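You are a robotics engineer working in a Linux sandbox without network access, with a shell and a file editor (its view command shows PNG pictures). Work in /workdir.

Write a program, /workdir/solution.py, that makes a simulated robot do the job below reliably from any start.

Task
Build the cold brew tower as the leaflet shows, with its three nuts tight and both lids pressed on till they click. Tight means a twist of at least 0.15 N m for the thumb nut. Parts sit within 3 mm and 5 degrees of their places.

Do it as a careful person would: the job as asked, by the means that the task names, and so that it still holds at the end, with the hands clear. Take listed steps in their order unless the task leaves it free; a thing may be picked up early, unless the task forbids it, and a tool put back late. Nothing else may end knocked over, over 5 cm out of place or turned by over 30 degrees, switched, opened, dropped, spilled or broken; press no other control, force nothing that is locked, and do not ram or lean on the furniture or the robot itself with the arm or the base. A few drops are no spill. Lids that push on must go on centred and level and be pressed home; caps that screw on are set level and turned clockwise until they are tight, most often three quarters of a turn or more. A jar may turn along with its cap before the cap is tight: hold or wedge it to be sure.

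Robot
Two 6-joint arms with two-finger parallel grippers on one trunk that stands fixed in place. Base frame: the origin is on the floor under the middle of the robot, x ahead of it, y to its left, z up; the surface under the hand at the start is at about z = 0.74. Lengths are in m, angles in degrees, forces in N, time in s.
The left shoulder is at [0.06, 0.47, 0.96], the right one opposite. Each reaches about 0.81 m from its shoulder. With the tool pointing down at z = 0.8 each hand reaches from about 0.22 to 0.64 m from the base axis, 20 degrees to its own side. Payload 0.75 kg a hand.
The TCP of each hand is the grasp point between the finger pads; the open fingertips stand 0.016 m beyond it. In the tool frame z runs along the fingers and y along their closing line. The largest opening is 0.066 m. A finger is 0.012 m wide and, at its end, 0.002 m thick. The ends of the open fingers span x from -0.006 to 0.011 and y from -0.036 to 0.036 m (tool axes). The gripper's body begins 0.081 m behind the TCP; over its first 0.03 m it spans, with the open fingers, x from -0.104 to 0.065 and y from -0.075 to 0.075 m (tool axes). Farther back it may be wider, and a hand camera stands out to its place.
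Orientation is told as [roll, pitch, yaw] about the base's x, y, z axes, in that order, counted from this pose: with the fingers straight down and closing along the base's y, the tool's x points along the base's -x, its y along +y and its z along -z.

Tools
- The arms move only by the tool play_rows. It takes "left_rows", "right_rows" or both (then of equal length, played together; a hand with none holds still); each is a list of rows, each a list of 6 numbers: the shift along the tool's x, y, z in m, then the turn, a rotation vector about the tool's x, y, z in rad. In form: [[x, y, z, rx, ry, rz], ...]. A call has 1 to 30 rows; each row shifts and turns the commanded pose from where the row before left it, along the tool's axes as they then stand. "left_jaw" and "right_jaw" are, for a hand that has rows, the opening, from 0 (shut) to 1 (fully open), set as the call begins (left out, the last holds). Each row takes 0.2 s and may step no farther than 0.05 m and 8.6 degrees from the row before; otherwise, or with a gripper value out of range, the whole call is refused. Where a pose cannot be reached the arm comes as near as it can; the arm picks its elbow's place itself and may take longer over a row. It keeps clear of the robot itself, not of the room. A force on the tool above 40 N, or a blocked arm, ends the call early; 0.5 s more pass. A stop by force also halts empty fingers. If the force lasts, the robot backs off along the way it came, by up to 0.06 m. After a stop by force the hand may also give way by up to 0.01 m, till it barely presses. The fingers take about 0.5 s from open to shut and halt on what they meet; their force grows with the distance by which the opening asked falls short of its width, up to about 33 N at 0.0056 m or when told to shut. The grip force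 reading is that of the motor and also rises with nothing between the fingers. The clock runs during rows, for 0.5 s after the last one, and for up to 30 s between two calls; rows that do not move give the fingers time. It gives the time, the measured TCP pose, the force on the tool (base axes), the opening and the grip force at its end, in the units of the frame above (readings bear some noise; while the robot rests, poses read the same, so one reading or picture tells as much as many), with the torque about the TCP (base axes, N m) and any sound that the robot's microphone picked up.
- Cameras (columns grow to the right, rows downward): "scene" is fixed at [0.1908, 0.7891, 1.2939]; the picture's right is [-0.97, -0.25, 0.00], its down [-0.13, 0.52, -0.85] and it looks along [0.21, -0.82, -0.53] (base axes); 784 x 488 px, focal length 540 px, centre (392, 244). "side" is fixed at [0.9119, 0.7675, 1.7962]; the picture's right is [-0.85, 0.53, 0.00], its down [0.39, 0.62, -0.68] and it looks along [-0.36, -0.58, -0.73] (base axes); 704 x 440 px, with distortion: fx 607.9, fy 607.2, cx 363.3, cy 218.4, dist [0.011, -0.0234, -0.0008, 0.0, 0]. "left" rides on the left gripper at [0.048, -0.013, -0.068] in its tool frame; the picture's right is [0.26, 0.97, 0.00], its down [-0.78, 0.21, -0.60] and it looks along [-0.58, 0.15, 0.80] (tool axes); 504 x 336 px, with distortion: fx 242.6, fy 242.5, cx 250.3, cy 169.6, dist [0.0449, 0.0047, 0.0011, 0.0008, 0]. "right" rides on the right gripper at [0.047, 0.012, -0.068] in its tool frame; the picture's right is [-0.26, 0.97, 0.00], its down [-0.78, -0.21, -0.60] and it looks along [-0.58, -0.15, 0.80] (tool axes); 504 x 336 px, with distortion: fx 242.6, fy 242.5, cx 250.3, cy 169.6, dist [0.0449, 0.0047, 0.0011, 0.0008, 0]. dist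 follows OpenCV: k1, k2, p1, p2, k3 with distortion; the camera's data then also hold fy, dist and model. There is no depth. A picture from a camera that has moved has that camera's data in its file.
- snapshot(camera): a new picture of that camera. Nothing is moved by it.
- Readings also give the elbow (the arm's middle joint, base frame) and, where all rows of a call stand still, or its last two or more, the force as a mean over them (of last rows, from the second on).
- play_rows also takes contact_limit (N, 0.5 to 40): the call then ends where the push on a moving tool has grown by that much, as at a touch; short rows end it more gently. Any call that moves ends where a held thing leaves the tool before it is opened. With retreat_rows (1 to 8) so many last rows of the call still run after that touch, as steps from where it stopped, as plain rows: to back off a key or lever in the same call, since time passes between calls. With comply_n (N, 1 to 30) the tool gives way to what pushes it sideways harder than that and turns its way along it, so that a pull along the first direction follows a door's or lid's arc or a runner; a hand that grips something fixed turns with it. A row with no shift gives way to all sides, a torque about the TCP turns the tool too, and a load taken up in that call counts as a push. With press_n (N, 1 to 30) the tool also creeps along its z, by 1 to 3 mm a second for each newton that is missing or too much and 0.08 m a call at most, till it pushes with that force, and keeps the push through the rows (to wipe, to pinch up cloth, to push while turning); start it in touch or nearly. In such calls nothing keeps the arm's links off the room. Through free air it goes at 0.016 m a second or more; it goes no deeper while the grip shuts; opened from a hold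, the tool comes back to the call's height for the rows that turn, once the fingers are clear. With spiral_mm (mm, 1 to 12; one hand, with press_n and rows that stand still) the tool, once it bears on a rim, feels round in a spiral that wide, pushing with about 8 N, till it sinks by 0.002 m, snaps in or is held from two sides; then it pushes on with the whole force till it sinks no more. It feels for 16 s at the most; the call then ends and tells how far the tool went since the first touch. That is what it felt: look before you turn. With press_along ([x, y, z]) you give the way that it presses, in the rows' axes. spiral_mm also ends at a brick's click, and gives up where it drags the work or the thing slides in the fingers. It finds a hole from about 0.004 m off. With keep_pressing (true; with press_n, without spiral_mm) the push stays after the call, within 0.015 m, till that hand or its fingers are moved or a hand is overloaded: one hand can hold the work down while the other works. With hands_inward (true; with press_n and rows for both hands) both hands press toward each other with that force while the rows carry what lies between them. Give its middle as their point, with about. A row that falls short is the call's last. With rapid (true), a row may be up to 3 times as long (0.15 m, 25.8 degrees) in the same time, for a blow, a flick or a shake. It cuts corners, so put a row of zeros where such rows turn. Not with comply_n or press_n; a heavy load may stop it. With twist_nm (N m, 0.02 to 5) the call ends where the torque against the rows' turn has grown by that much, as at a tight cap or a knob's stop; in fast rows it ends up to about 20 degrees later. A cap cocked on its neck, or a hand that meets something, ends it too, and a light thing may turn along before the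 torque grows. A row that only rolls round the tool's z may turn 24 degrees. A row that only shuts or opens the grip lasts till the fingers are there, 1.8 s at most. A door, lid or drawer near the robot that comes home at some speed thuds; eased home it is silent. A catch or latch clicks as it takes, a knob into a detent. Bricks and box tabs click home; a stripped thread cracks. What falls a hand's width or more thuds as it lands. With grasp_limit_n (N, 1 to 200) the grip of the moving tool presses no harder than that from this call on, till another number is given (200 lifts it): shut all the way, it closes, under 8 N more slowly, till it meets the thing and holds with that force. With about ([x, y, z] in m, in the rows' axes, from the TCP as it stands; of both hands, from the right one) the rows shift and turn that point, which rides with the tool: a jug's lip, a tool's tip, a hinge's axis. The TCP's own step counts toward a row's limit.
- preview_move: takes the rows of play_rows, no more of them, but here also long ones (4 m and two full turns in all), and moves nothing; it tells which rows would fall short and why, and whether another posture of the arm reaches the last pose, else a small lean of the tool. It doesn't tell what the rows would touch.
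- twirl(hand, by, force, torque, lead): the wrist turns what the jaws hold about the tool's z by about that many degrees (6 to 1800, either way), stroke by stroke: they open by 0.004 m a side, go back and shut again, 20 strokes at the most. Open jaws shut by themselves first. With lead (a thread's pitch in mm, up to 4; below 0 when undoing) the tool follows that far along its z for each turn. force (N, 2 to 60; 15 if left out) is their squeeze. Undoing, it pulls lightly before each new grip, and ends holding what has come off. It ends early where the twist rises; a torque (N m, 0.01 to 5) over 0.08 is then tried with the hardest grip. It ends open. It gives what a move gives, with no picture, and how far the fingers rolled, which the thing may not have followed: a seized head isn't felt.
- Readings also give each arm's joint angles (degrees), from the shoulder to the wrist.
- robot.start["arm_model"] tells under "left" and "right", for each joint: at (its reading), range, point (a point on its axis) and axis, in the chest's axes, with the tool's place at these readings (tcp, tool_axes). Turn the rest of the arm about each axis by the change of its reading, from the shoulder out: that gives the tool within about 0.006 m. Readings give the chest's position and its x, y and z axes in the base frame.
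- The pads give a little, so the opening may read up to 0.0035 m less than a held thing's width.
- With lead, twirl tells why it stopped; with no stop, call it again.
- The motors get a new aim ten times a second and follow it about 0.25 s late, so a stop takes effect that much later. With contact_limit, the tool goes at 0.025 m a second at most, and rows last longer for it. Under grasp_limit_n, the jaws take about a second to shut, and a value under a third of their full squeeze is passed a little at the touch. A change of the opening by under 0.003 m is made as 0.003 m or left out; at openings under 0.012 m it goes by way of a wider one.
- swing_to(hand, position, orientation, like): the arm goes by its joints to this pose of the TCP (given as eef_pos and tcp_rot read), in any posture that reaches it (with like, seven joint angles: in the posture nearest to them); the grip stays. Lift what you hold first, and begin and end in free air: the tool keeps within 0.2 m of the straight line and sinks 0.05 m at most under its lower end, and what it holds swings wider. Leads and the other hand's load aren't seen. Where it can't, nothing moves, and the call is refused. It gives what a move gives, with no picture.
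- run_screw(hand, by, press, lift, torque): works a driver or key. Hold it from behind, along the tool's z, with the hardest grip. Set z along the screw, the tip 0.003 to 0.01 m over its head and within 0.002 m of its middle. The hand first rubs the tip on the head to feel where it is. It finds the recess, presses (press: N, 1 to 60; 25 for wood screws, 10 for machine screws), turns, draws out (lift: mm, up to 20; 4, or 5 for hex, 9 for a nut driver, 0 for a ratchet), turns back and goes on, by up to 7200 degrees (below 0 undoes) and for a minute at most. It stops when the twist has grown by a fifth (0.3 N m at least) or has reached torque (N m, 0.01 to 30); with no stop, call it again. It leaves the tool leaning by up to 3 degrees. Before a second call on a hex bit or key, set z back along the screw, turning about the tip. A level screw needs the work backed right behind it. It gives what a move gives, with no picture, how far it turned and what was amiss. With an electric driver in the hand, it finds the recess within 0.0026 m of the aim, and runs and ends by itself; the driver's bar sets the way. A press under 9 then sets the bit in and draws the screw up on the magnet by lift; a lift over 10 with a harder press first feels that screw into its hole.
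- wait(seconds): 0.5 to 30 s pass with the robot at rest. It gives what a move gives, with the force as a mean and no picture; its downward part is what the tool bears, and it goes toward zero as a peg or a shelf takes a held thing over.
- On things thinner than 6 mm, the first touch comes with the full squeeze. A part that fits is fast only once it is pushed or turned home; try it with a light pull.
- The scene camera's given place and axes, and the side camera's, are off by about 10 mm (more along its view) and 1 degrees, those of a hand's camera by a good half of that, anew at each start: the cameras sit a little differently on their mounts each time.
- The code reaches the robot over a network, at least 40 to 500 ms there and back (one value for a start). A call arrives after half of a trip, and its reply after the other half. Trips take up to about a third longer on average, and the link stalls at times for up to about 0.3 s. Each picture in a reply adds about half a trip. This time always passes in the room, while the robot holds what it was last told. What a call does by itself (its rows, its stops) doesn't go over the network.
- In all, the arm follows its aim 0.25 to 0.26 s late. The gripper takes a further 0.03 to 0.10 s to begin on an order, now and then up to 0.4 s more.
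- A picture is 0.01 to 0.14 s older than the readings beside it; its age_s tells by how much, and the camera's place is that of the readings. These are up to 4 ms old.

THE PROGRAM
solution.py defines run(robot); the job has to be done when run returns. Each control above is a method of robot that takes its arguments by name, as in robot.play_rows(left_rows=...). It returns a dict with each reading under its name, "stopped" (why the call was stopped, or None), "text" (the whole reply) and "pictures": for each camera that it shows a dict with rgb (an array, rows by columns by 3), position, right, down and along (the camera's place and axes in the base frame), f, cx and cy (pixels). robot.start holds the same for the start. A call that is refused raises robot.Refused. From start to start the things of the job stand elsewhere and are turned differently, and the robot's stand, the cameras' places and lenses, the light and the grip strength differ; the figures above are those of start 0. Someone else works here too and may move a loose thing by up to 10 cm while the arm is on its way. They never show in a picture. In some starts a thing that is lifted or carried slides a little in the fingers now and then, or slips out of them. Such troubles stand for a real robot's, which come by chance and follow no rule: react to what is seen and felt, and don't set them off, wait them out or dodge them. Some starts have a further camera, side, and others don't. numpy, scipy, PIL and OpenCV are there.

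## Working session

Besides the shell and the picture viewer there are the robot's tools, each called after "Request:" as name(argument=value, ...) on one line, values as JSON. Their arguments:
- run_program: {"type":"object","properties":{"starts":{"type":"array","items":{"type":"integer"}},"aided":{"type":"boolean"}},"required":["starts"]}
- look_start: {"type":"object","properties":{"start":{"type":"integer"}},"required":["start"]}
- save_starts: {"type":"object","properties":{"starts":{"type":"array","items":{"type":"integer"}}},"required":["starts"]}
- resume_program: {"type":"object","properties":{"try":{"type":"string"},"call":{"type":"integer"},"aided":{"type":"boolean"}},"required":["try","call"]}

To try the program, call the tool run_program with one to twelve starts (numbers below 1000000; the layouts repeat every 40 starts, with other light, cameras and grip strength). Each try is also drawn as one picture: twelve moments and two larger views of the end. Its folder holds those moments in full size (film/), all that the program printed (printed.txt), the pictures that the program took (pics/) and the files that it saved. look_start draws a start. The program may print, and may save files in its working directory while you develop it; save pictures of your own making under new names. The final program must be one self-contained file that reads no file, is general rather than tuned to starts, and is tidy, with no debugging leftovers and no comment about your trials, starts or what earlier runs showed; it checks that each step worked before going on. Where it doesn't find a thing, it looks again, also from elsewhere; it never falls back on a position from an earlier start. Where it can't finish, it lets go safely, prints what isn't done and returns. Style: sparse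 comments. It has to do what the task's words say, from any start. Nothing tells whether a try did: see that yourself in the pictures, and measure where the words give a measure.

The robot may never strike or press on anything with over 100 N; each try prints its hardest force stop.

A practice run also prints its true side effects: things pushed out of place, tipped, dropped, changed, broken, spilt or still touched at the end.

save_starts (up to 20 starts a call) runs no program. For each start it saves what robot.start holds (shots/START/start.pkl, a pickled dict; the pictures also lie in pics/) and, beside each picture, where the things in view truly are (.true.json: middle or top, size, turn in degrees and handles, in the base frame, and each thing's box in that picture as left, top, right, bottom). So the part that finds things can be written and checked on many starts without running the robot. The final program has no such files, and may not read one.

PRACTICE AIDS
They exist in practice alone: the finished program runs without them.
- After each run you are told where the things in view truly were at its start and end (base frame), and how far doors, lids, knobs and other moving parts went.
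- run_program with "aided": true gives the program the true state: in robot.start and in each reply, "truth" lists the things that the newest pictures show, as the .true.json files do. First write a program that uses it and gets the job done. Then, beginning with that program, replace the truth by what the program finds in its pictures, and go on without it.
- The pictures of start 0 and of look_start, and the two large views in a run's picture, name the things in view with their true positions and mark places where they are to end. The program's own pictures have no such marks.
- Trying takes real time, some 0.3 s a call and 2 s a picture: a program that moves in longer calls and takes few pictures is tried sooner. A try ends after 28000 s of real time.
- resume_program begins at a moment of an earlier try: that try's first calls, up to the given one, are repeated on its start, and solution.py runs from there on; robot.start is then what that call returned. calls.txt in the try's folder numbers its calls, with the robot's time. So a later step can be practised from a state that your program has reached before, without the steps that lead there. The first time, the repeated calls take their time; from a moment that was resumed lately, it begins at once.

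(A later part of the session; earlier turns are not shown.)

```bash
cd /workdir; cat src/e_parts.py src/f_fit.py
```

```text
# ---------------------------------------------------------------- parts

class Shape:
    """Upright rings (x, y, inner radius, outer radius, low, high), and the edges by which they are seen.

    rims are circles (x, y, radius, height), walls are cylinders (x, y, radius, low, high) seen by their outline."""

    def __init__(self, rings, rims, walls, opaque):
        self.rings, self.rims = np.reshape(rings, (-1, 6)), np.reshape(rims, (-1, 4))
        self.walls, self.opaque = np.reshape(walls, (-1, 5)), np.reshape(opaque, (-1, 6))
        self.radius, self.height = self.rings[:, 3].max(), self.rings[:, 5].max()
        self.glass = not len(self.opaque)

    def __add__(self, other):
        return Shape(*(np.vstack(pair) for pair in zip(self.lists(), other.lists())))

    def lists(self):
        return self.rings, self.rims, self.walls, self.opaque

    def at(self, place):
        x, y, z = place
        return Shape(*(rows + by for rows, by in zip(self.lists(), (
            [x, y, 0, 0, z, z], [x, y, 0, z], [x, y, 0, z, z], [x, y, 0, 0, z, z]))))

    def skin(self):
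        return np.array([[x, y, z] + r * heading(a) for x, y, _, r, low, high in self.rings if r > 0
                         for z in spaced(low, high, 0.012) for a in spaced(0, 2 * np.pi, min(1.6, 0.011 / r))[1:]])


def turned(rings, rims, glass=False):
    """A round shape, from rings (inner, outer, low, high) and rims (radius, height) in mm."""
    rings, rims = (np.pad(np.array(rows) * MM, ((0, 0), (2, 0))) for rows in (rings, rims))
    walls = rings[rings[:, 5] - rings[:, 4] > 4.5 * MM][:, [0, 1, 3, 4, 5]]
    return Shape(rings, rims, walls, [] if glass else rings)


POSTS = np.array([0.055 * heading(k * 120 * DEG) for k in range(3)])
ROD = turned([(0, 3, 20, 235)], [(2.3, 235)])
PLATE = turned([(0, 75, 4, 16), (30.3, 75, 16, 20)], [(75, 4.3), (75, 20), (30.3, 20), (30.3, 16.5)])
BOARD = turned([(16.7, 68, 0, 8)], [(67.9, 0.2), (67.9, 8), (16.7, 0.3), (16.9, 7.5)])
SHAPES = {
    "base": sum(map(ROD.at, POSTS), PLATE),
    "shelf": sum(map(turned([(0, 0, 0, 0)], [(3.8, 8)]).at, POSTS), BOARD),
    "sleeve": turned([(3.5, 9, 0, 95)], [(8.9, 0.5), (8.8, 95), (4.7, 95)]),
    "nut": turned([(0, 7.8, 0, 4.7), (0, 12.3, 4.7, 13.7), (0, 10.3, 13.7, 17.1)], [(7.8, 0.2), (12.3, 4.8), (12.3, 13.7), (10.3, 17.1)]),
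    "coaster": turned([(0, 29, 0, 9.5), (26, 29, 9.5, 13)], [(28.9, 0.5), (28.9, 13), (26, 13), (25.8, 9.7)]),
    "beaker": turned([(0, 25, 0, 3), (23, 25, 3, 60)], [(24.2, 60), (25.1, 40.5), (25.1, 30.3), (25.1, 20), (23.5, 3.5)], True),
    "brown lid": turned([(7.8, 23.2, 0, 10), (7.8, 25.9, 10, 16)], [(23.2, 2.6), (25.9, 10), (25.8, 16), (7.8, 16)]),
    "cup": turned([(0, 15.4, 0, 21), (21, 23, 21, 64)], [(22.4, 64), (22.9, 56), (22.9, 50.2), (22.5, 21.5), (15, 1)], True),
    "filter": turned([(0, 18.5, 0, 4), (0, 2.1, 4, 50), (0, 6.3, 50, 62)], [(18.5, 4.2), (6.3, 49.8), (6.3, 61.3)]),
    "tank": turned([(0, 15.5, 0, 16), (27, 29.1, 16, 72)], [(28, 72), (29, 58), (29, 54), (29, 50), (29, 46), (28, 16.5)], True),
    "pale lid": turned([(3.2, 27.2, 0, 10), (3.2, 29.9, 10, 16)], [(27.2, 2.6), (29.9, 10), (29.8, 16), (3.2, 16)]),
    "needle": turned([(0, 2.5, 0, 76), (0, 8, 76, 89)], [(8.1, 76), (8, 89)])}
YELLOW = {"shelf": 0.45, "sleeve": 0.34, "nut": 0.7, "coaster": 0.33}


class Thing:
    """A part, or a stand-in that covers some parts; its seat is its pose in the room, or in the tool that holds it."""

    def __init__(self, name, seat, shape=None, covers=()):
        self.name, self.seat, self.shape, self.covers = name, seat, shape or SHAPES[name], set(covers)
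        self.holder, self.astray = None, False

    @property
    def pose(self):
        return self.holder.pose @ self.seat if self.holder else self.seat

    @property
    def place(self):
        return self.pose[:3, 3]

    @property
    def outside(self):
        return carry(self.pose, self.shape.skin)

    @property
    def top(self):
        return self.outside[:, 2].max()

    def seen_in(self, view):
        return view.tools[self.holder.hand] @ self.seat if self.holder else self.seat

    def rings(self):
        """Upright rings that cover it, even where it leans."""
        if self.astray:
            return np.array([[*self.place[:2], 0, 0.1 + self.shape.radius, 0, TRAY + self.shape.height]])
        x, y, inner, outer, low, high = self.shape.rings.T
        ends = [carry(self.pose, np.column_stack([x, y, z])) for z in (low, high)]
        lean = norm(self.pose[:2, 2])
        sway, rise = lean * (high - low) / 2, lean * outer
        return np.column_stack([(ends[0] + ends[1])[:, :2] / 2, np.where(inner > 0, inner - sway, -1), outer + sway,
                                np.minimum(*ends)[:, 2] - rise, np.maximum(*ends)[:, 2] + rise])[outer > 0]


# ---------------------------------------------------------------- fitting shapes to pictures

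def behind_rings(eye, points, rings, slack):
    """Which points the rings, grown by slack, hide from an eye; all in the rings' frame."""
    ray = (points - eye)[:, None]
    start = eye[:2] - rings[:, :2]
    inner, outer, low, high = (rings[:, 2:] + np.array([-1, 1, -1, 1]) * slack).T
    rise = np.where(np.abs(ray[..., 2]) < 1e-9, 1e-9, ray[..., 2])
    first, last = np.clip(np.sort([(low - eye[2]) / rise, (high - eye[2]) / rise], 0), 0, 1)
    flat = ray[..., :2]
    nearest = np.clip(-(flat * start).sum(-1) / ((flat * flat).sum(-1) + 1e-12), first, last)
    at_first, at_last, at_nearest = (norm(start + t[..., None] * flat) for t in (first, last, nearest))
    return ((last > first) & (at_nearest < outer) & ((np.maximum(at_first, at_last) > inner) | (rings[:, 2] == 0))).any(1)


def behind_hands(view, points):
    hidden = np.zeros(len(points), bool)
    for arm in (view.arm, view.arm.partner):
        back = inverse(view.tools[arm.hand] @ frame(None, arm.fingers))
        eye, ends = carry(back, view.eye), carry(back, points)
        for planes in hand_planes(arm.hand, round(view.widths[arm.hand] / MM))[:2 if arm is view.arm else None]:
            outside = planes[:, :3] @ eye + planes[:, 3] - 0.7 * MM
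            closing = (ends - eye) @ planes[:, :3].T
            t = -outside / np.where(np.abs(closing) < 1e-12, 1e-12, closing)
            hidden |= np.where(closing < 0, t, 0).max(1) < np.minimum(np.where(closing >= 0, t, 1).min(1), 1)
    return hidden


def in_sight(view, points, things, own=None):
    pixels = view.project(points)
    seen = ((pixels > 4) & (pixels < np.array(view.rgb.shape[1::-1]) - 5)).all(1) & ~behind_hands(view, points)
    for thing in things:
        if not thing.shape.glass and seen.any():
            back = inverse(thing.seen_in(view))
            seen[seen] = ~behind_rings(carry(back, view.eye), carry(back, points[seen]), thing.shape.opaque,
                                       -0.25 * MM if thing is own else 0.3 * MM)
    return seen


def outline(thing, view, things):
    """Points of a thing's edges that a view shows, and the edges' directions, in the thing's frame."""
    pose, points, along = thing.seen_in(view), [np.zeros((0, 3))], [np.zeros((0, 3))]
    eye = carry(inverse(pose), view.eye)
    for x, y, radius, z in thing.shape.rims:
        step = 4 * norm(eye - [x, y, z]) / view.focal[0]
        angles = np.linspace(0, 2 * np.pi, int(np.clip(2 * np.pi * radius / step, 12, 120)), endpoint=False)
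        out = np.column_stack([np.cos(angles), np.sin(angles), 0 * angles])
        points.append([x, y, z] + radius * out)
        along.append(np.cross(UP, out))
    for x, y, radius, low, high in thing.shape.walls:
        away = eye[:2] - [x, y]
        if norm(away) > 1.2 * radius:
            step = 4 * norm(eye - [x, y, (low + high) / 2]) ** 2 / norm(away) / view.focal[0]
            levels = spaced(low + MM, high - MM, min(step, max((high - low) / 8, MM)))[:, None] * UP
            for side in (-1, 1):
                points.append([x, y, 0] + radius * heading(bearing(away) + side * np.arccos(radius / norm(away))) + levels)
                along.append(0 * levels + UP)
    points, along = np.vstack(points), np.vstack(along)
    seen = in_sight(view, carry(pose, points), {thing, *things} - thing.covers, thing)
    return points[seen], along[seen]


def edge_profiles(thing, view, things, reach):
    """For each edge point: the contrast across the edge, every half pixel, and its pixels' shift per twist of the thing."""
    points, along = outline(thing, view, things)
    if not len(points):
        return np.zeros((0, 4 * reach + 1)), np.zeros((0, 6))
    pose = thing.seen_in(view)
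    nudges = [along] + [0 * points + axis for axis in np.eye(3)]
    pixels = view.project(carry(pose, points))
    tangent, *shifts = (view.project(carry(pose, points + 1e-5 * nudge)) - pixels for nudge in nudges)
    tangent = unit(tangent)
    normal = tangent[:, ::-1] * [1, -1]
    grain = np.maximum(0.14 / norm(carry(pose, points) - view.eye), 1)[:, None]
    slope = np.column_stack([(shift * normal).sum(1) for shift in shifts]) / 1e-5 / grain
    line = pixels[:, None] + (grain * normal)[:, None] * np.arange(-reach - 6, reach + 6.1, 0.5)[:, None]
    colours = sum(view.sample(view.tones, line + k * tangent[:, None], cv2.INTER_CUBIC) for k in (-1.3, 0, 1.3)) / 3
    change = (ndimage.gaussian_filter1d(colours, 1.1, axis=1, order=1) ** 2).sum(2)
    contrast = 2 * np.sqrt(ndimage.gaussian_filter1d(change, 2.2 if thing.shape.glass else 0.6, axis=1))
    contrast = contrast / (contrast + 12)
    contrast = contrast - 0.7 * ndimage.gaussian_filter1d(contrast, 7, axis=1)
    if thing.name in YELLOW:
        logs = np.log(np.maximum(colours, 0) + 5) / GAMMA - np.log(view.arm.white)
        yellow = ndimage.maximum_filter1d(ndimage.gaussian_filter1d(logs[..., 1] - logs[..., 2], 1.1, axis=1), 11, axis=1)
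        contrast = contrast * np.clip((yellow / YELLOW[thing.name] - 0.35) / 0.3, 0.1, 1)
    return contrast[:, 12:-12], np.hstack([slope, np.cross(points, slope)])


def read_off(profiles, shifts):
    index = np.clip(np.rint(2 * shifts).astype(int) + profiles.shape[1] // 2, 0, profiles.shape[1] - 1)
    return profiles[np.arange(len(profiles)), index]


def best_step(profiles, slopes, used):
    """Searches steps of about unit size, ever more narrowly, for the one that puts most edges on contrast."""
    rng, size = np.random.default_rng(0), len(used)
    guesses = np.vstack([np.zeros(size), rng.normal(size=(1500, size))])
    stride = np.linalg.cholesky(np.linalg.inv(slopes.T @ slopes / len(slopes) + np.eye(size)))
    for blur in (1.6, 1.0, 0.6, 0.4):
        soft = ndimage.gaussian_filter1d(profiles, 2 * blur, axis=1)
        soft[:, [0, -1]] = soft.mean()
        scores = read_off(soft, guesses @ slopes.T).mean(1) - 0.0015 * norm(guesses + used) ** 2
        best = guesses[np.argsort(-scores)[:30]]
        guesses = np.vstack([best, (best + rng.normal(size=(25, 30, size)) @ stride.T * blur * 0.6).reshape(-1, size)])
    return best[0]


def nearest_peaks(profiles):
    """Offset in pixels and height of the contrast's peak that best explains each edge point."""
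    offsets = (np.arange(profiles.shape[1]) - profiles.shape[1] // 2) / 2
    before, here, after = profiles[:, :-2], profiles[:, 1:-1], profiles[:, 2:]
    heights = np.where((here > before) & (here >= after), np.maximum(here, 0), 0)
    pick = np.arange(len(here)), (heights * np.exp(-0.5 * (offsets[1:-1] / 1.3) ** 2)).argmax(1)
    bend = np.minimum(before[pick] + after[pick] - 2 * here[pick], -1e-6)
    return offsets[1:-1][pick[1]] + np.clip((before[pick] - after[pick]) / (4 * bend), -0.3, 0.3), heights[pick]


def remember(members):
    """A function that brings things and views back to where they are now."""
    states = [(member, dict(vars(member))) for member in members]
    return lambda: [vars(member).update(state) for member, state in states]


class Play:
    """How far things or views may be off together: twists in the axes of an anchor.

    spread holds their standard deviations, or is a matrix whose columns are such twists."""

    def __init__(self, anchor, spread, members=None):
        self.anchor, self.members = anchor, [anchor] if members is None else members
        self.spread, self.used = np.diag(spread) if np.ndim(spread) == 1 else spread, np.zeros(6)

    def effect(self, part, view):
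        """The twist of a part, as a view has it, for each unit of a step."""
        t = inverse(part.seen_in(view)) @ self.anchor.seen_in(view)
        sign = (part in self.members) - (view in self.members and part.holder is not view.arm)
        return sign * np.block([[t[:3, :3], skew(t[:3, 3]) @ t[:3, :3]], [np.zeros((3, 3)), t[:3, :3]]]) @ self.spread

    def move(self, step):
        seat, twist, self.used = self.anchor.seat, self.spread @ step, self.used + step
        for member in self.members:
            if isinstance(member, View):
                member.move(twisted(self.anchor.seen_in(member), twist) @ inverse(self.anchor.seen_in(member)))
            else:
                member.seat = twisted(seat, twist) @ inverse(seat) @ member.seat


def edges(plays, parts, views, things, reach):
    """Profiles of the parts' edge points, their slopes for the plays' steps, and the part and view of each."""
    profiles, slopes, owners = [], [], []
    for (i, part), (k, view) in itertools.product(enumerate(parts), enumerate(views)):
        profile, slope = edge_profiles(part, view, things, reach)
        profiles.append(profile)
        slopes.append(np.hstack([slope @ play.effect(part, view) for play in plays]))
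        owners.append(np.tile([i, k], (len(slope), 1)))
    return np.vstack(profiles), np.vstack(slopes), tuple(np.vstack(owners).T)


def advance(plays, step):
    for play, own in zip(plays, step.reshape(-1, 6)):
        play.move(own)


def seek(plays, parts, views, things, scales=(1.0, 0.35)):
    """Uses the plays to bring the parts' edges roughly onto the pictures' contrasts."""
    for scale in scales if views else ():
        slopes = edges(plays, parts, views, things, 1)[1]
        if len(slopes) >= 10:
            reach = int(np.clip(3 * scale * np.percentile(norm(slopes), 90), 3, 45))
            profiles, slopes, _ = edges(plays, parts, views, things, reach)
            advance(plays, scale * best_step(profiles, scale * slopes, scale * np.concatenate([play.used for play in plays])))


def refine(plays, parts, views, things, worth=1.0):
    """Brings edges onto the contrasts next to them; gives, by part and view, how many were found and how many sought."""
    found, sought = np.zeros((2, len(parts), len(views)))
    for slack in (0.9, 0.6, 0.5):
        profiles, slopes, owners = edges(plays, parts, views, things, 3) if views else ([], [], [])
        if len(slopes) < 10:
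            return found, sought
        offsets, heights = nearest_peaks(profiles)
        trust = np.broadcast_to(worth, len(parts))[owners[0]] * np.minimum(heights / 0.2, 1) ** 2
        used, step = np.concatenate([play.used for play in plays]), np.zeros(6 * len(plays))
        for _ in range(5):
            weights = trust / (1 + ((offsets - slopes @ step) / slack) ** 2) ** 2
            step = np.linalg.solve(slopes.T * weights @ slopes + np.eye(len(step)), slopes.T @ (weights * offsets) - used)
        advance(plays, step)
    np.add.at(found, owners, (heights > 0.09) & (np.abs(offsets - slopes @ step) < 0.9))
    np.add.at(sought, owners, 1)
    return found, sought


def fit(thing, views, things, spread):
    """Moves a thing, about as far as spread allows, onto its edges; gives the share of them found, and how many."""
    plays = [Play(thing, spread)]
    seek(plays, [thing], views, things)
    found, sought = refine(plays, [thing], views, things)
    return found.sum() / max(sought.sum(), 1), found.sum()
```

```bash
cd /workdir; cat src/g_find.py src/h_bench.py src/i_grips.py
```

```text
# ---------------------------------------------------------------- finding parts

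# Rims to look for, as radius and height above the table; a painted circle on the part; and its hue. Lengths in mm.
MARKS = {"base": ([(75, 20)], (42, 20), (0.14, -0.48)),
         "shelf": ([(67.9, 23), (16.9, 23)], (35, 8), (0.14, -0.48)),
         "sleeve": ([(8.8, 100), (4.7, 100)], (7, 95), (0.24, -0.36)),
         "nut": ([(12.3, 17), (10.3, 20)], (5, 18), (0.22, -0.95)),
         "coaster": ([(29.2, 17), (26.4, 17)], (15, 10), (0.23, -0.3)),
         "brown lid": ([(25.8, 20), (7.8, 20)], (17, 16), (0.35, -0.4)),
         "pale lid": ([(29.8, 20), (3.2, 20)], (17, 16), (0.07, -0.33)),
         "needle": ([(8, 92), (11, 29)], (4, 89), (0.78, 0)),
         "filter": ([(18.5, 7), (6.3, 63)], (12, 4), (-0.03, 0.05)),
         "beaker": ([(24.2, 63), (25.1, 43), (25.1, 33), (25.1, 23)], (25, 30), (-0.1, -0.04)),
         "cup": ([(22.4, 67), (22.9, 57), (22.5, 23)], (23, 53), (0.13, -0.2)),
         "tank": ([(28, 76), (29, 57), (29, 52), (28, 20)], (29, 56), (-0.22, 0.12))}
ON_TABLE = np.array([3 * MM, 3 * MM, 2.5 * MM, 0, 0, 0])
CELL = 1.5 * MM


def circle(radius, count):
    return np.array([radius * heading(k * 2 * np.pi / count) for k in range(count)])


def white_of(views):
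    pixels = np.vstack([view.rgb[::4, ::4].reshape(-1, 3) for view in views]).astype(float)
    return np.median(pixels[pixels.sum(1) >= np.percentile(pixels.sum(1), 88)], 0)


def colours_at(points, views, things, own=None):
    """Per view and point: brightness and hue (red and blue against green), all as logarithms; nan where hidden."""
    logs = np.array([np.log((view.sample(view.rgb, view.project(points)) + 1.0) / view.arm.white) for view in views])
    logs[~np.array([in_sight(view, points, things, own) for view in views])] = np.nan
    return np.dstack([logs[..., 1], logs[..., ::2] - logs[..., 1:2]])


def unexplained(view, things):
    """The part of a picture that shows neither a hand nor a known thing."""
    pixels = np.dstack(np.meshgrid(*(np.arange(2, size, 4) for size in view.rgb.shape[1::-1])))
    rays = np.pad(view.straightened(pixels), ((0, 0), (0, 1)), constant_values=1)
    mask = np.uint8(~behind_hands(view, carry(view.pose, 0.3 * rays))).reshape(pixels.shape[:2])
    for thing in things:
        for x, y, _, radius, low, high in thing.shape.rings:
            corners = view.project(carry(thing.seen_in(view), np.vstack([circle(radius, 12) + [x, y, z] for z in (low, high)])))
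            if np.ptp(corners, axis=0).max() < 400:
                cv2.fillConvexPoly(mask, cv2.convexHull(np.int32(corners / 4)), 0)
    return cv2.resize(cv2.erode(mask, np.ones((3, 3)), borderValue=0), view.rgb.shape[1::-1]).astype(np.float32)


def level_edges(masks, grid):
    """The edges that the views agree on in a level plane, as complex numbers with twice their direction."""
    total, weights = 0, 3
    for view, mask in masks.items():
        pixels, rays = view.project(grid), view.eye - grid
        weight = view.sample(mask, pixels) * (np.maximum(rays[..., 2], 0) / norm(rays) ** 2) ** 2
        image = view.sample(view.tones, pixels)
        edge = ((cv2.Sobel(image, -1, 1, 0, scale=1 / 8) + 1j * cv2.Sobel(image, -1, 0, 1, scale=1 / 8)) ** 2).sum(2)
        contrast = np.sqrt(np.abs(edge)) + 1e-6
        total, weights = total + weight * edge / (contrast * (contrast + 8)), weights + weight
    return total / weights


def roundness(edges, radius, width):
    steps = np.arange(-int(radius / CELL) - 4, int(radius / CELL) + 5)
    offset = np.add.outer(1j * steps, steps) * CELL
    weight = np.exp(-0.5 * ((np.abs(offset) - radius) / width) ** 2)
    kernel = weight * np.exp(2j * np.angle(offset)) / weight.sum()
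    return cv2.filter2D(edges.real, -1, kernel.real) + cv2.filter2D(edges.imag, -1, kernel.imag)


def nearest_views(thing, views, count=6):
    outside = carry(thing.pose, thing.shape.skin[::3])
    worth = [in_sight(view, outside, []).mean() / norm(view.eye - thing.place) for view in views]
    return [views[i] for i in np.argsort(worth)[::-1][:count] if worth[i] > 0]


def turn_onto_posts(thing, views):
    """Turns the base or a shelf so that its rods or small holes lie where its face is most unlike itself."""
    face = (thing.shape.rings[thing.shape.rings[:, 3] > 0.05, 5].max() + 0.3 * MM) * UP
    colours = colours_at(carry(thing.seat, circle(0.055, 180) + face), views, [])
    unlike = np.minimum(norm(colours - np.nanmedian(colours.reshape(-1, 3), 0)), 0.6).reshape(-1, 60)
    profile = ndimage.gaussian_filter1d(np.nansum(unlike, 0) / (np.isfinite(unlike).sum(0) + 1), 1, mode="wrap")
    thing.seat = thing.seat @ frame(turn(2, 2 * DEG * profile.argmax()))


def likeness(thing, views, things, spread=ON_TABLE):
    """Fits a thing to the views; tells how well its edges and hue agree with them: about 1 if they do."""
    views = nearest_views(thing, views)
    if not views:
        return 0.0
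    share, count = fit(thing, views, things, spread)
    _, (radius, z), hue = MARKS[thing.name]
    colours = colours_at(carry(thing.pose, circle(radius * MM, 16) + z * MM * UP), views, [thing, *things], thing)
    if np.isnan(colours).all() or count < 25:
        return 0.0
    seen = np.nanmedian(colours.reshape(-1, 3), 0)[1:]
    hue = np.multiply(hue, np.clip(seen @ hue / np.dot(hue, hue), 1, 4 if thing.name in ("cup", "tank") else 1))
    off = norm(seen - hue) / (0.15 + 0.2 * norm(hue))
    return share / (0.42 if thing.shape.glass else 0.72) / (1 + off**2 / 2)


def overlap(one, two):
    return norm(one.place[:2] - two.place[:2]) < one.shape.radius + two.shape.radius - 6 * MM


def find(names, views, known, low, high):
    """Those of the named parts that the views show between two corners on the table, besides the known ones."""
    grid = np.dstack(np.meshgrid(*(np.arange(a, b, CELL) for a, b in zip(low, high)), [TABLE]))
    found = []
    for glass in (False, True):
        wanted = [name for name in names if SHAPES[name].glass == glass]
        masks = {view: unexplained(view, known + found) for view in views if wanted}
        edges_at = functools.cache(lambda z: level_edges(masks, grid + z * MM * UP))
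        guesses = []
        for name in dict.fromkeys(wanted):
            score = sum(roundness(edges_at(z), radius * MM, (1.6 if glass else 1.05) * MM) for radius, z in MARKS[name][0])
            peaks = np.argwhere(score == ndimage.maximum_filter(score, 15))
            for row, column in peaks[np.argsort(-score[tuple(peaks.T)])][:wanted.count(name) + (6 if glass else 4)]:
                thing = Thing(name, frame(None, grid[row, column] + {"base": 0, "shelf": 15}.get(name, 3) * MM * UP))
                if name in ("base", "shelf") and nearest_views(thing, views):
                    turn_onto_posts(thing, nearest_views(thing, views))
                spread = ON_TABLE + [0, 0, 0, 0, 0, 3 * DEG * (name in ("base", "shelf"))]
                guesses.append((likeness(thing, views, known + found, spread), thing))
        for score, thing in sorted(guesses, key=lambda guess: -guess[0]):
            if score > 0.55 and thing.name in wanted and not any(overlap(thing, other) for other in known + found):
                wanted.remove(thing.name)
                found.append(thing)
    return found


# ---------------------------------------------------------------- the bench

PARKED = {"left": np.radians([12, -22, 105, 0, 85, 0]), "right": np.radians([-12, -22, 105, 0, 85, 0])}
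LEAFLET_AHEAD = np.array([0.79, -0.08, 0.87]), unit(np.array([0.87, 0, -0.5]))
KIT = collections.Counter(list(SHAPES) + 5 * ["sleeve"] + ["shelf", "nut", "nut"])
UNSEEN = [(0.48, -0.02, 0, 0.27, 0, 0.985), (0.7, 0, 0, 0.75, 0, 0.85)]


class Bench:
    """The arms, what is known of the things before them, and ways of looking."""

    def __init__(self, robot):
        self.arms = self.left, self.right = [Arm(robot, hand) for hand in SHOULDER]
        self.left.partner, self.right.partner = self.right, self.left
        self.leaflet, self.unseen = LEAFLET_AHEAD, UNSEEN
        self.things, self.built = [], []
        self.rng = np.random.default_rng(0)

    def space(self, arm, without=(), **options):
        rings = [ring for thing in self.things if not thing.holder and thing not in without for ring in thing.rings()]
        return Space(arm, self.unseen + rings, self.leaflet, **options)

    def travel(self, arm, q, speed=0.18):
        for corner in self.space(arm).route(arm.q, q)[1:]:
            arm.go(corner, speed)

    def park(self, arm):
        if np.abs(arm.q - PARKED[arm.hand]).max() > 3 * DEG:
            self.travel(arm, PARKED[arm.hand])

    def wake(self):
        for arm in self.arms:
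            arm.swing(arm.q - [0, max(0.02, (1.06 - arm.pose[2, 3]) / 0.45), 0, 0, 0, 0])
        for arm in self.arms:
            self.park(arm)

    def calibrate(self):
        views = []
        for attempt in range(3):
            for arm in self.arms:
                for q in telling_poses(arm, self.space(arm), self.leaflet[0], 7 if attempt else 12, self.rng):
                    self.travel(arm, q)
                    views.append(arm.look())
                self.park(arm)
            try:
                self.leaflet = calibrate(self.arms, views, self.leaflet)
                break
            except Trouble:
                if attempt == 2:
                    raise
        for arm in self.arms:
            own = [view for view in views if view.arm is arm]
            arm.white, arm.fingers = white_of(own), finger_offset(own)

    def survey(self, spots, count, earlier=()):
        """Pictures, from as many sides as may be, of places on the table."""
        known = [thing for thing in self.things if not thing.astray and thing.shape.height > 0.08]

        def gain(view):
            rays = view.eye - spots
            return np.minimum(in_sight(view, spots, known) * np.maximum(rays[:, 2], 0) ** 0.5 / norm(rays) ** 2.5 / 12, 1)

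        pool = []
        for arm in self.arms:
            space = self.space(arm, other=False)
            for spot, (swing, slant, distance) in zip(self.rng.choice(spots, 30 * count), self.rng.uniform(
                    [-45, 5, 0.2], [45, 55, 0.45], (30 * count, 3))):
                azimuth = bearing(spot - SHOULDER[arm.hand]) + swing * DEG
                q = joints(arm.hand, sighting(arm, spot, azimuth, slant * DEG, distance, low=5 * DEG))
                if q is not None and leeway(q) > 4 * DEG and q[4] > 12 * DEG and space.clearance(q, False) > 0.03:
                    pool.append((arm, q, gain(arm.glimpse(q))))
        covered, chosen, views = sum(map(gain, earlier), np.zeros(len(spots))), [], list(earlier)
        while pool and len(chosen) < count:
            arm, q, more = pool.pop(int(np.argmin([np.exp(-covered - more).sum() for _, _, more in pool])))
            covered += more
            chosen.append((arm, q))
            pool = [entry for entry in pool if entry[0] is not arm or np.abs(entry[1] - q).max() > 12 * DEG]
        for arm in self.arms:
            tour = [q for owner, q in chosen if owner is arm]
            if tour:
                self.park(arm.partner)
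            while tour:
                self.travel(arm, tour.pop(int(np.argmin([np.abs(q - arm.q).max() for q in tour]))))
                views.append(arm.look())
        return views

    def take_stock(self, centre, reach, count, earlier=()):
        """Looks over the table round a point, for parts that have left their places and for those that are missing."""
        spots = np.array(list(itertools.product(np.arange(0.25, 0.8, 0.04), np.arange(-0.74, 0.66, 0.04), (0.76, 0.82))))
        beside = np.abs(spots[:, 1] - self.leaflet[0][1]) > 0.2
        spots = spots[(((spots - self.leaflet[0]) @ self.leaflet[1] < 0) | beside) & (norm(spots[:, :2] - centre[:2]) < reach)]
        views = self.survey(spots, count, earlier)
        doubtful = [thing for thing in self.things if thing.astray]
        sure = [thing for thing in self.things if not thing.astray]
        doubtful += [thing for thing in sure if thing not in self.built and norm(thing.place[:2] - centre[:2]) < reach
                     and likeness(Thing(thing.name, thing.seat), views, set(sure) - {thing}) < 0.5]
        sure = [thing for thing in sure if thing not in doubtful]
        wanted = list((KIT - collections.Counter(thing.name for thing in sure)).elements())
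        found = find(wanted, views, sure, spots.min(0)[:2] - 0.04, spots.max(0)[:2] + 0.04)
        say('stock', reach, 'doubt', [t.name for t in doubtful], 'wanted', wanted if sure else '', 'found', [(t.name, (t.place * 1000).round().tolist()) for t in found] if sure else len(found))  #D
        keep('stock', views[len(earlier):], found or self.things[:1], self); dump_stock(self, views, spots)  #D
        for new in found:
            old = min((thing for thing in doubtful if thing.name == new.name),
                      key=lambda thing: norm(thing.place - new.place), default=None)
            if old:
                doubtful.remove(old)
                old.seat, old.astray = new.seat, False
            else:
                self.things.append(new)
        return views

    def search(self, thing):
        """Finds a part that isn't where it was: first near that place, then all over the table."""
        thing.astray, views = True, []
        for reach, count in ((0.16, 7), (0.25, 8), (2.0, 16)):
            views = self.take_stock(thing.place, reach, count, views)
            if not thing.astray:
                return
        raise Trouble(f"the {thing.name} is nowhere to be seen")

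    def missing(self):
        return KIT - collections.Counter(thing.name for thing in self.things)

    def prepare(self):
        """Finds the arms' errors, the parts and the bare mat."""
        views = []
        for count in (18, 10, 10, 10):
            if self.missing():
                views = self.take_stock(self.leaflet[0], 2.0, count, views)
                self.built = [thing for thing in self.things if thing.name == "base"]
                self.unseen = UNSEEN[len(self.built):]
        if not self.built:
            raise Trouble("the base is nowhere to be seen")
        self.unseen = []
        self.map_mat(views)

    def map_mat(self, views):
        """For points on the table: how far the bare mat reaches round them."""
        base = self.built[0]
        grid = np.dstack(np.meshgrid(np.arange(0.18, 0.7, 0.005), np.arange(-0.4, 0.35, 0.005), [base.place[2]]))
        points = grid.reshape(-1, 3)
        colours = np.ma.median(np.ma.masked_invalid(colours_at(points, views, self.things)), 0)
        distance = norm(points - base.place)
        mat = np.ma.median(colours[(distance > 0.08) & (distance < 0.1)], 0)
        unlike = (norm(np.ma.filled((colours - mat) * [0.25, 1, 1], 0)) > 0.15) & (distance > 0.08)
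        unlike = ndimage.binary_opening(unlike.reshape(grid.shape[:2]), np.ones((3, 3)))
        self.mat = points, ndimage.distance_transform_edt(np.pad(~unlike, 1))[1:-1, 1:-1].ravel() * 0.005

    def room_at(self, points, without):
        """How far points on the table are from all that stands about."""
        rings = [ring for thing in self.things if thing not in without and not thing.holder for ring in thing.rings()]
        return gap_to_rings(points, np.array(rings) * [1, 1, 0, 1, 0, 1] - [0, 0, 1, 0, 0, 0])

    def free_spots(self, radius, without):
        points, bare = self.mat
        points = points[bare > radius]
        return points[self.room_at(points, without) > radius]


# ---------------------------------------------------------------- choosing grips

PAD = np.array([2.5, 0, 10]) * MM
Grip = collections.namedtuple("Grip", "aside height width opening force tilts")
Way = collections.namedtuple("Way", "mark tool path")


def grips(aside, height, width, opening, force, tilts):
    """Ways to hold a part: where the pads' middle lies from its axis and above its foot, and the jaws' widths, in mm."""
    return [Grip(side * MM, height * MM, width * MM, opening * MM, force, np.radians(tilts)) for side in {aside, -aside}]


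GRIPS = {"coaster": grips(0, 12, 58.4, 66, 12, range(30, 56, 5)),
         "beaker": grips(23.5, 56, 3, 16, 15, range(50, 61, 5)) + grips(0, 52, 50, 64, 12, range(70, 81, 5)),
         "brown lid": grips(15.5, 18, 21, 29, 20, range(9, 14)) + grips(0, 15, 51.8, 66, 15, (20, 35, 50)),
         "cup": grips(0, 57, 46, 60, 12, range(60, 81, 5)) + grips(21.5, 60, 3, 16, 15, range(50, 61, 5)),
         "filter": grips(0, 57, 12.6, 30, 15, range(20, 71, 10)),
         "sleeve": grips(0, 84, 18, 36, 20, range(35, 76, 10)),
         "shelf": grips(42, 4, 52, 66, 200, range(20, 61, 10)) + grips(42, 8.5, 52, 66, 200, range(20, 61, 10)),
         "nut": grips(0, 11, 25, 42, 15, range(0, 51, 10)),
         "tank": grips(0, 60, 58, 66, 12, range(20, 66, 10)),
         "pale lid": grips(0, 15, 59.8, 66, 20, range(15, 56, 10)),
         "needle": grips(0, 86, 16, 34, 15, range(20, 71, 10))}


def seat_in(arm, grip, tilt, pad=PAD):
    """The pose in the tool of a part that is held upright."""
    axes = aim(0.0, tilt)
    return inverse(frame(axes, [0, grip.aside, grip.height] - axes @ (pad + arm.fingers)))


def lowest(arm, tool, opening):
    return carry(tool, arm.points(True, opening, False))[:, 2].min()


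def comfort(path):
    """About 1 for a path that stays well off the joints' ends, the stretched elbow and the straight wrist."""
    bent = np.abs(path[:, 4]).min() * (np.ptp(np.sign(path[:, 4])) == 0)
    return min(leeway(path) / (10 * DEG), (bent - 8 * DEG) / (12 * DEG))


def way_down(space, tool, rise):
    """The tool's way straight down to a pose; its mark is above 0 where it will do and about 1 where it is good."""
    path = trace(space.hand, shifted(tool, spaced(rise, 0, 0.06)[:, None] * UP))
    if path is None or comfort(path) < 0:
        return Way(-9.0, tool, None)
    ease = min(comfort(path), 1.5)
    room = min(space.clearance(q) for q in path[::-1][:3]) / (9 * MM)
    return Way(min(ease, room, 1) * (1 + 0.1 * (ease + min(room, 2) - np.abs(path[:, 3]).max() / 2)), tool, path)


def best_way(space, pose, seat, rise, threefold=False):
    """The best way down to a part that is to sit so in the tool, over the turns that leave the part the same."""
    def best(turns):
        ways = [way_down(space, tool, rise) for tool in pose @ frame(turn(2, np.radians(turns))) @ inverse(seat)]
        return max(zip(ways, turns), key=lambda pair: pair[0].mark)

    way, angle = best(range(0, 360, 120 if threefold else 6))
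    return way if threefold or not -0.3 < way.mark < 1 else best(range(angle - 4, angle + 5))[0]


def aligned(tool, load, target):
    """The pose near the tool's in which it holds its load at the target."""
    spin = bearing((inverse(target) @ tool @ load.seat)[:, 0])
    return target @ frame(turn(2, spin - wrap(spin, 120 * DEG) * (load.name == "shelf"))) @ inverse(load.seat)


def in_hand(thing):
    """The twists by which a held thing may differ from what is known."""
    back = inverse(thing.seat)
    shifts, turns = back[:3, :3] * [1.5 * MM, MM, 1.5 * MM], back[:3, :3] * [1.2 * DEG, 3 * DEG, 1.2 * DEG]
    return np.block([[shifts, np.cross(carry(back, PAD), turns.T).T], [np.zeros((3, 3)), turns]])
```

```bash
cd /workdir; cat src/j_hands.py
```

```text
# ---------------------------------------------------------------- handling parts

STANDING = np.array([2.5 * MM, 2.5 * MM, 1.5 * MM, 0, 0, 3 * DEG])
LEANING = np.array([0, 0, 0, 2 * DEG, 2 * DEG, 0])
BETWEEN_ARMS = np.repeat([2.5 * MM, 0.35 * DEG], 3)
PER_VIEW = np.repeat([1.2 * MM, 0.2 * DEG], 3)
SLIDES = [(0, 1), (0, 2.5), (12 * DEG, 1.5), (-12 * DEG, 1.5), (26 * DEG, 1.5), (-26 * DEG, 1.5), (0, 5)]


def surface(thing):
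    return thing.outside[::1 + len(thing.shape.skin) // 30]


def lean(pose):
    return np.arccos(np.clip(pose[2, 2], -1, 1))


def share_of(found, sought):
    return found.sum() / max(sought.sum(), 1)


def at_rest(thing):
    return STANDING + LEANING * (thing.name == "needle" or lean(thing.pose) > DEG)


class Hands(Bench):
    """Looking closely, taking parts up and setting them down."""

    def viewpoints(self, arm, probes, count, slants, distances, through=()):
        """One or two postures from which the places of some points are best measured."""
        centre, space, pool = probes.mean(0), self.space(arm), []
        things = [thing for thing in self.things if thing not in through and not thing.astray]
        for azimuth, slant, distance in itertools.product(range(0, 360, 15), slants, distances):
            q = joints(arm.hand, sighting(arm, centre, azimuth * DEG, slant * DEG, distance, low=self.rng.uniform(12, 21) * DEG))
            if q is not None and comfort(q[None]) > 0.3 and space.clearance(q, False) > 0.022:
                view = arm.glimpse(q)
                ray = unit(centre - view.eye)
                pool.append((q, in_sight(view, probes, things).mean() ** 2 * (np.eye(3) - np.outer(ray, ray)) / distance**2))
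        if not pool:
            return []
        postures, gains = map(np.array, zip(*pool))
        picks = np.array(list(itertools.combinations_with_replacement(range(len(pool)), count)))
        doubt = np.trace(np.linalg.inv(gains[picks].sum(1) + np.eye(3)), axis1=1, axis2=2)
        effort = np.abs(postures[picks] - arm.q).max(2).mean(1) + np.ptp(postures[picks], axis=1).max(1)

        @functools.cache
        def reachable(index):
            try:
                return bool(space.route(arm.q, postures[index], 0))
            except Trouble:
                return False

        order = np.argsort(doubt * (1 + 0.1 * effort) * self.rng.uniform(1, 1.1, len(picks)))
        return next((list(postures[pick]) for pick in picks[order] if all(map(reachable, pick))), [])

    def views_from(self, arm, postures):
        views = []
        for q in sorted(postures, key=lambda q: np.abs(q - arm.q).max()):
            if np.abs(q - arm.q).max() > 1.5 * DEG:
                self.travel(arm, q)
            views.append(arm.look())
        return views

    def watch(self, arm, thing, count, slants):
        if arm.width < 0.06:
            arm.jaws(FULLY_OPEN)
        distances = 0.11 + thing.shape.height / 2 + thing.shape.radius + np.array([0.02, 0.06, 0.12, 0.2])
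        return self.views_from(arm, self.viewpoints(arm, surface(thing), count, slants, distances, [thing]))

    def nearest_arm(self, place):
        return min(self.arms, key=lambda arm: norm(place - SHOULDER[arm.hand]))

    def in_tower(self, place):
        return norm(place[:2] - self.built[0].place[:2]) < 0.09

    def inspect(self, thing):
        """Close views of a loose part, which is searched for if it has moved."""
        for _ in range(3):
            if thing.astray:
                self.search(thing)
            arm = self.nearest_arm(thing.place)
            self.park(arm.partner)
            steep = not (thing.shape.glass or self.in_tower(thing.place))
            if not self.in_tower(thing.place):
                self.unseen = [(*thing.place[:2], 0, 0.1, 0, thing.top - 0.015)]
            views = self.watch(arm, thing, 2, (25, 40, 55) if steep else (45, 60, 70))
            self.unseen, was = [], thing.seat
            score = likeness(thing, views, self.things, at_rest(thing))
            say('inspect', thing.name, round(score, 2), (thing.place - was[:3, 3]) * 1000, thing.place * 1000); keep('inspect', views, [thing], self)  #D
            if score > 0.6:
                return views
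            thing.seat, thing.astray = was, True
        raise Trouble(f"the {thing.name} can't be made out")

    def rise_over(self, place):
        """How far a part has to be lifted from a place to be clear of what is round it."""
        if not self.in_tower(place):
            return 0.07
        return max(part.top for part in self.built) + 0.014 - place[2]

    def plan(self, arm, thing, target):
        """The grip with which an arm best takes a part and brings it to a target: mark, grip and way down to the part."""
        best, shelf = (0.0, None, None), thing.name == "shelf"
        bottom = thing.outside[:, 2].min()
        floor = bottom - 0.01 * (bottom > self.built[0].place[2] + 0.011)
        for grip in GRIPS[thing.name]:
            here = self.space(arm, [thing], width=self.opening(thing, grip), other=False)
            there = self.space(arm, [thing], width=min(grip.opening, grip.width + 7 * MM), other=False)
            for tilt, spin in itertools.product(grip.tilts, range(0, 120, 6 if shelf else 120)):
                seat = seat_in(arm, grip, tilt) @ frame(turn(2, spin * DEG))
                put = best_way(there, target, seat, self.rise_over(target[:3, 3]), shelf)
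                worth = put.mark * (1 - 0.3 * (shelf and grip.height > 5 * MM))
                if worth > best[0]:
                    take = best_way(here, thing.pose, seat, self.rise_over(thing.place), shelf)
                    mark = min(worth, 0.8 * take.mark + 0.2 * worth, 1.25 * take.mark)
                    if mark > best[0] and lowest(arm, take.tool, grip.opening) > floor:
                        best = mark, grip, take
        return best

    def opening(self, thing, grip):
        return min(grip.opening, grip.width + 9 * MM) if self.in_tower(thing.place) else grip.opening

    def take(self, arm, thing, grip, way, views):
        """Grips a part, after a last look from just above it, and lifts it."""
        seat, opening, lift = inverse(way.tool) @ thing.pose, self.opening(thing, grip), self.rise_over(thing.place)
        rise = thing.top - carry(way.tool, PAD)[2] + 0.02
        self.park(arm.partner)
        arm.jaws(opening)
        self.travel(arm, way.path[0])
        arm.line(shifted(way.tool, rise * UP))
        view, was = arm.look(), thing.seat
        share, count = fit(thing, [view], self.things, at_rest(thing))
        thing.seat = was
        score = likeness(thing, [view, *views], self.things, 0.5 * at_rest(thing))
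        say('last look', round(share, 2), count, round(score, 2), (thing.place - was[:3, 3]) * 1000); keep('last', [view], [thing], self)  #D
        if share < (0.2 if thing.shape.glass else 0.35) or score < 0.5:
            thing.seat = was
            raise Trouble(f"the {thing.name} has moved")
        goal = thing.pose @ inverse(seat)
        arm.settle(shifted(goal, (rise - 0.009) * UP), 0.8 * MM, 3, PAD)
        arm.line(goal, 0.04)
        arm.settle(goal, 1.0 * MM, 2, PAD)
        arm.jaws(0, grip.force)
        say('grip', round(arm.width * 1000, 1), (carry(arm.pose, PAD) - carry(goal, PAD)) * 1000)  #D
        if not -4.5 * MM < arm.width - grip.width < 3.5 * MM or arm.width < 0.7 * MM:
            arm.jaws(opening)
            raise Trouble(f"the {thing.name} wasn't caught")
        thing.seat = inverse(arm.pose) @ thing.pose
        thing.seat[1, 3] = (thing.seat[1, 3] + seat[1, 3]) / 2
        thing.holder, arm.load, arm.grip = arm, thing, grip
        arm.line(shifted(arm.pose, lift * UP), 0.06)
        self.regard(arm, arm.look())

    def regard(self, arm, own, others=()):
        """Measures how a part sits in the hand and moves the other arm's views onto it; gives the plays used, if it succeeds."""
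        load, views, fits = arm.load, [own, *others], []
        undo, usual = remember([load, *others]), 0.5 if load.shape.glass else 0.85
        was = load.seat  #D
        for pitch, scale in SLIDES:
            load.seat = frame(turn(1, pitch), PAD) @ shifted(load.seat, -PAD)
            plays = [Play(load, scale * in_hand(load)), Play(load, BETWEEN_ARMS, others)]
            seek(plays[:1], [load], [own], self.things)
            if others:
                seek([Play(load, in_hand(load) * [0, 0, 0, 0.7, 1.6, 0.7]), plays[1]], [load], others, self.things)
                seek(plays[:1], [load], [own], self.things, [0.3 / scale])
            for view in others:
                plays.append(Play(load, PER_VIEW, [view]))
                seek(plays[-1:], [load], [view], self.things, [0.8])
            found, sought = refine(plays, [load], views, self.things)
            marks = (found[0] / usual + 5) / (sought[0] + 5)
            cost = 0.004 * sum(norm(play.used) ** 2 for play in plays) + 0.02 * scale + 0.15 * abs(pitch)
            fits.append((marks.mean() - cost, marks.min(), plays, remember([load, *others])))
            undo()
            if marks.min() > 0.85:
                break
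        _, worst, plays, redo = max(fits, key=lambda entry: entry[0])
        if worst > 0.55:
            redo()
        d = inverse(was) @ load.seat; say('in hand', len(fits), np.array([f[0] for f in fits]), round(worst, 2), sought[0], 'pad', (carry(inverse(d), carry(inverse(was), PAD)) - carry(inverse(was), PAD)) * -1000, 'foot', d[:3, 3] * 1000, np.degrees(to_rotvec(load.seat[:3, :3] @ was[:3, :3].T)), round(arm.width * 1000, 1), 'arms', plays[1].used[:3] * 2.5); others or keep('hand', views, [load], self)  #D
        return plays if worst > 0.55 else []

    def way_in(self, arm, target, tool=None):
        """The way down that brings the load to a target: the best one, or the one near a pose of the tool."""
        load, rise = arm.load, self.rise_over(target[:3, 3])
        space = self.space(arm, width=min(arm.grip.opening, arm.width + 7 * MM), load=False, other=False)
        if tool is None:
            return best_way(space, target, load.seat, rise, load.name == "shelf")
        return way_down(space, aligned(tool, load, target), rise)

    def let_go(self, arm, back=()):
        """Opens the fingers a little and draws them straight up and off the part."""
        load, pose = arm.load, arm.load.pose
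        arm.unload(pose)
        arm.jaws(min(arm.grip.opening, arm.width + 9 * MM))
        if len(back):
            arm.follow(back)
        arm.line(shifted(arm.pose, 0.012 * UP), 0.04)
        clear = max(load.top, load.place[2] + self.rise_over(load.place) - 0.014) + 0.028
        arm.line(shifted(arm.pose, max(clear - arm.pose[2, 3], 0.01) * UP))
        arm.ahead = []

    def places_for(self, thing):
        """Free places where a part may be set down, some way apart, the nearest first."""
        spots, places = self.free_spots(thing.shape.radius + 0.02, [thing]), []
        for spot in spots[np.argsort(norm(spots - thing.place))]:
            if all(norm(spot - place) > 0.03 for place in places):
                places.append(spot)
        return places[:16]

    def set_down(self, arm, places):
        load = arm.load
        turns = range(0, 120, 10 if load.name == "shelf" else 120)
        for least, place in itertools.product((0.6, 0.2), places):
            way = max((self.way_in(arm, frame(turn(2, angle * DEG), place)) for angle in turns), key=lambda way: way.mark)
            if way.mark > least:
                target = way.tool @ load.seat
                self.travel(arm, way.path[0])
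                self.regard(arm, [arm.look()])
                arm.line(shifted(aligned(way.tool, load, target), 0.008 * UP))
                arm.line(shifted(aligned(way.tool, load, target), -1.5 * MM * UP), 0.025)
                self.let_go(arm)
                load.seat = frame(target[:3, :3], [*load.place[:2], place[2]])
                say('set down', load.name, load.place * 1000)  #D
                return
        raise Trouble(f"no place to set the {load.name} down")

    def best_plan(self, thing, target):
        return max(((*self.plan(arm, thing, target), arm) for arm in self.arms), key=lambda plan: plan[0])

    def relay(self, thing, target, views):
        """Moves a part to a place from where it can be brought to its target."""
        was, options = thing.seat, []
        for place in self.places_for(thing):
            thing.seat = frame(turn(2, bearing(was[:, 0])), place)
            onward, middle, thing.seat = self.best_plan(thing, target)[0], thing.seat, was
            if onward > 0.25:
                mark, *plan = self.best_plan(thing, middle)
                options.append((min(mark, onward), place, plan))
                if sum(option[0] > 0.4 for option in options) > 1:
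                    break
        mark, place, plan = max(options, key=lambda option: option[0], default=(0, None, None))
        say('relay', thing.name, mark, place)  #D
        if mark < 0.25:
            raise Trouble(f"no grip for the {thing.name}")
        grip, way, arm = plan
        self.take(arm, thing, grip, way, views)
        self.set_down(arm, [place, *self.places_for(thing)])

    def loose(self, name):
        return [thing for thing in self.things if thing.name == name and thing not in self.built]

    def fetch(self, name, target):
        """Takes a loose part up so that it can be brought to a target; gives the arm that holds it."""
        for _ in range(3):
            if not self.loose(name):
                self.take_stock(target[:3, 3], 2.0, 18)
            loose = self.loose(name)
            for thing in sorted(loose, key=lambda thing: norm(thing.place - target[:3, 3]) - thing.astray):
                views = self.inspect(thing)
                mark, grip, way, arm = self.best_plan(thing, target)
                say('plan', name, arm.hand, round(mark, 2), grip and (round(grip.aside, 4), round(np.degrees(np.arccos(-way.tool[2, 2]))), np.degrees(way.path[-1]).round()))  #D
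                if mark > 0.25:
                    self.take(arm, thing, grip, way, views)
                    return arm
            if loose:
                self.relay(thing, target, views)
        raise Trouble(f"no {name} can be had")

    def back_out(self, arm):
        """Leaves a place that was entered from the side."""
        if arm.way_out is not None:
            arm.line(arm.pose @ frame(None, arm.way_out), 0.05)
            arm.way_out = None

    def get_clear(self, arm):
        """Draws an arm out of a tight place, and up as far as it must or can."""
        arm.ahead, arm.bias = [], np.zeros(6)
        self.back_out(arm)
        pose, path = arm.pose, [arm.q]
        low = arm.load.place if arm.load else pose[:3, 3] - 0.016 * UP
        for height in np.arange(0.005, self.rise_over(low) if self.in_tower(low) else 0.86 - pose[2, 3], 0.005):
            q = joints(arm.hand, shifted(pose, height * UP), path[-1])
            if q is None or leeway(q) < min(leeway(path[0]), 0) - DEG:
                break
            path.append(q)
        if len(path) > 1:
            arm.follow(path[1:], 0.05)
```

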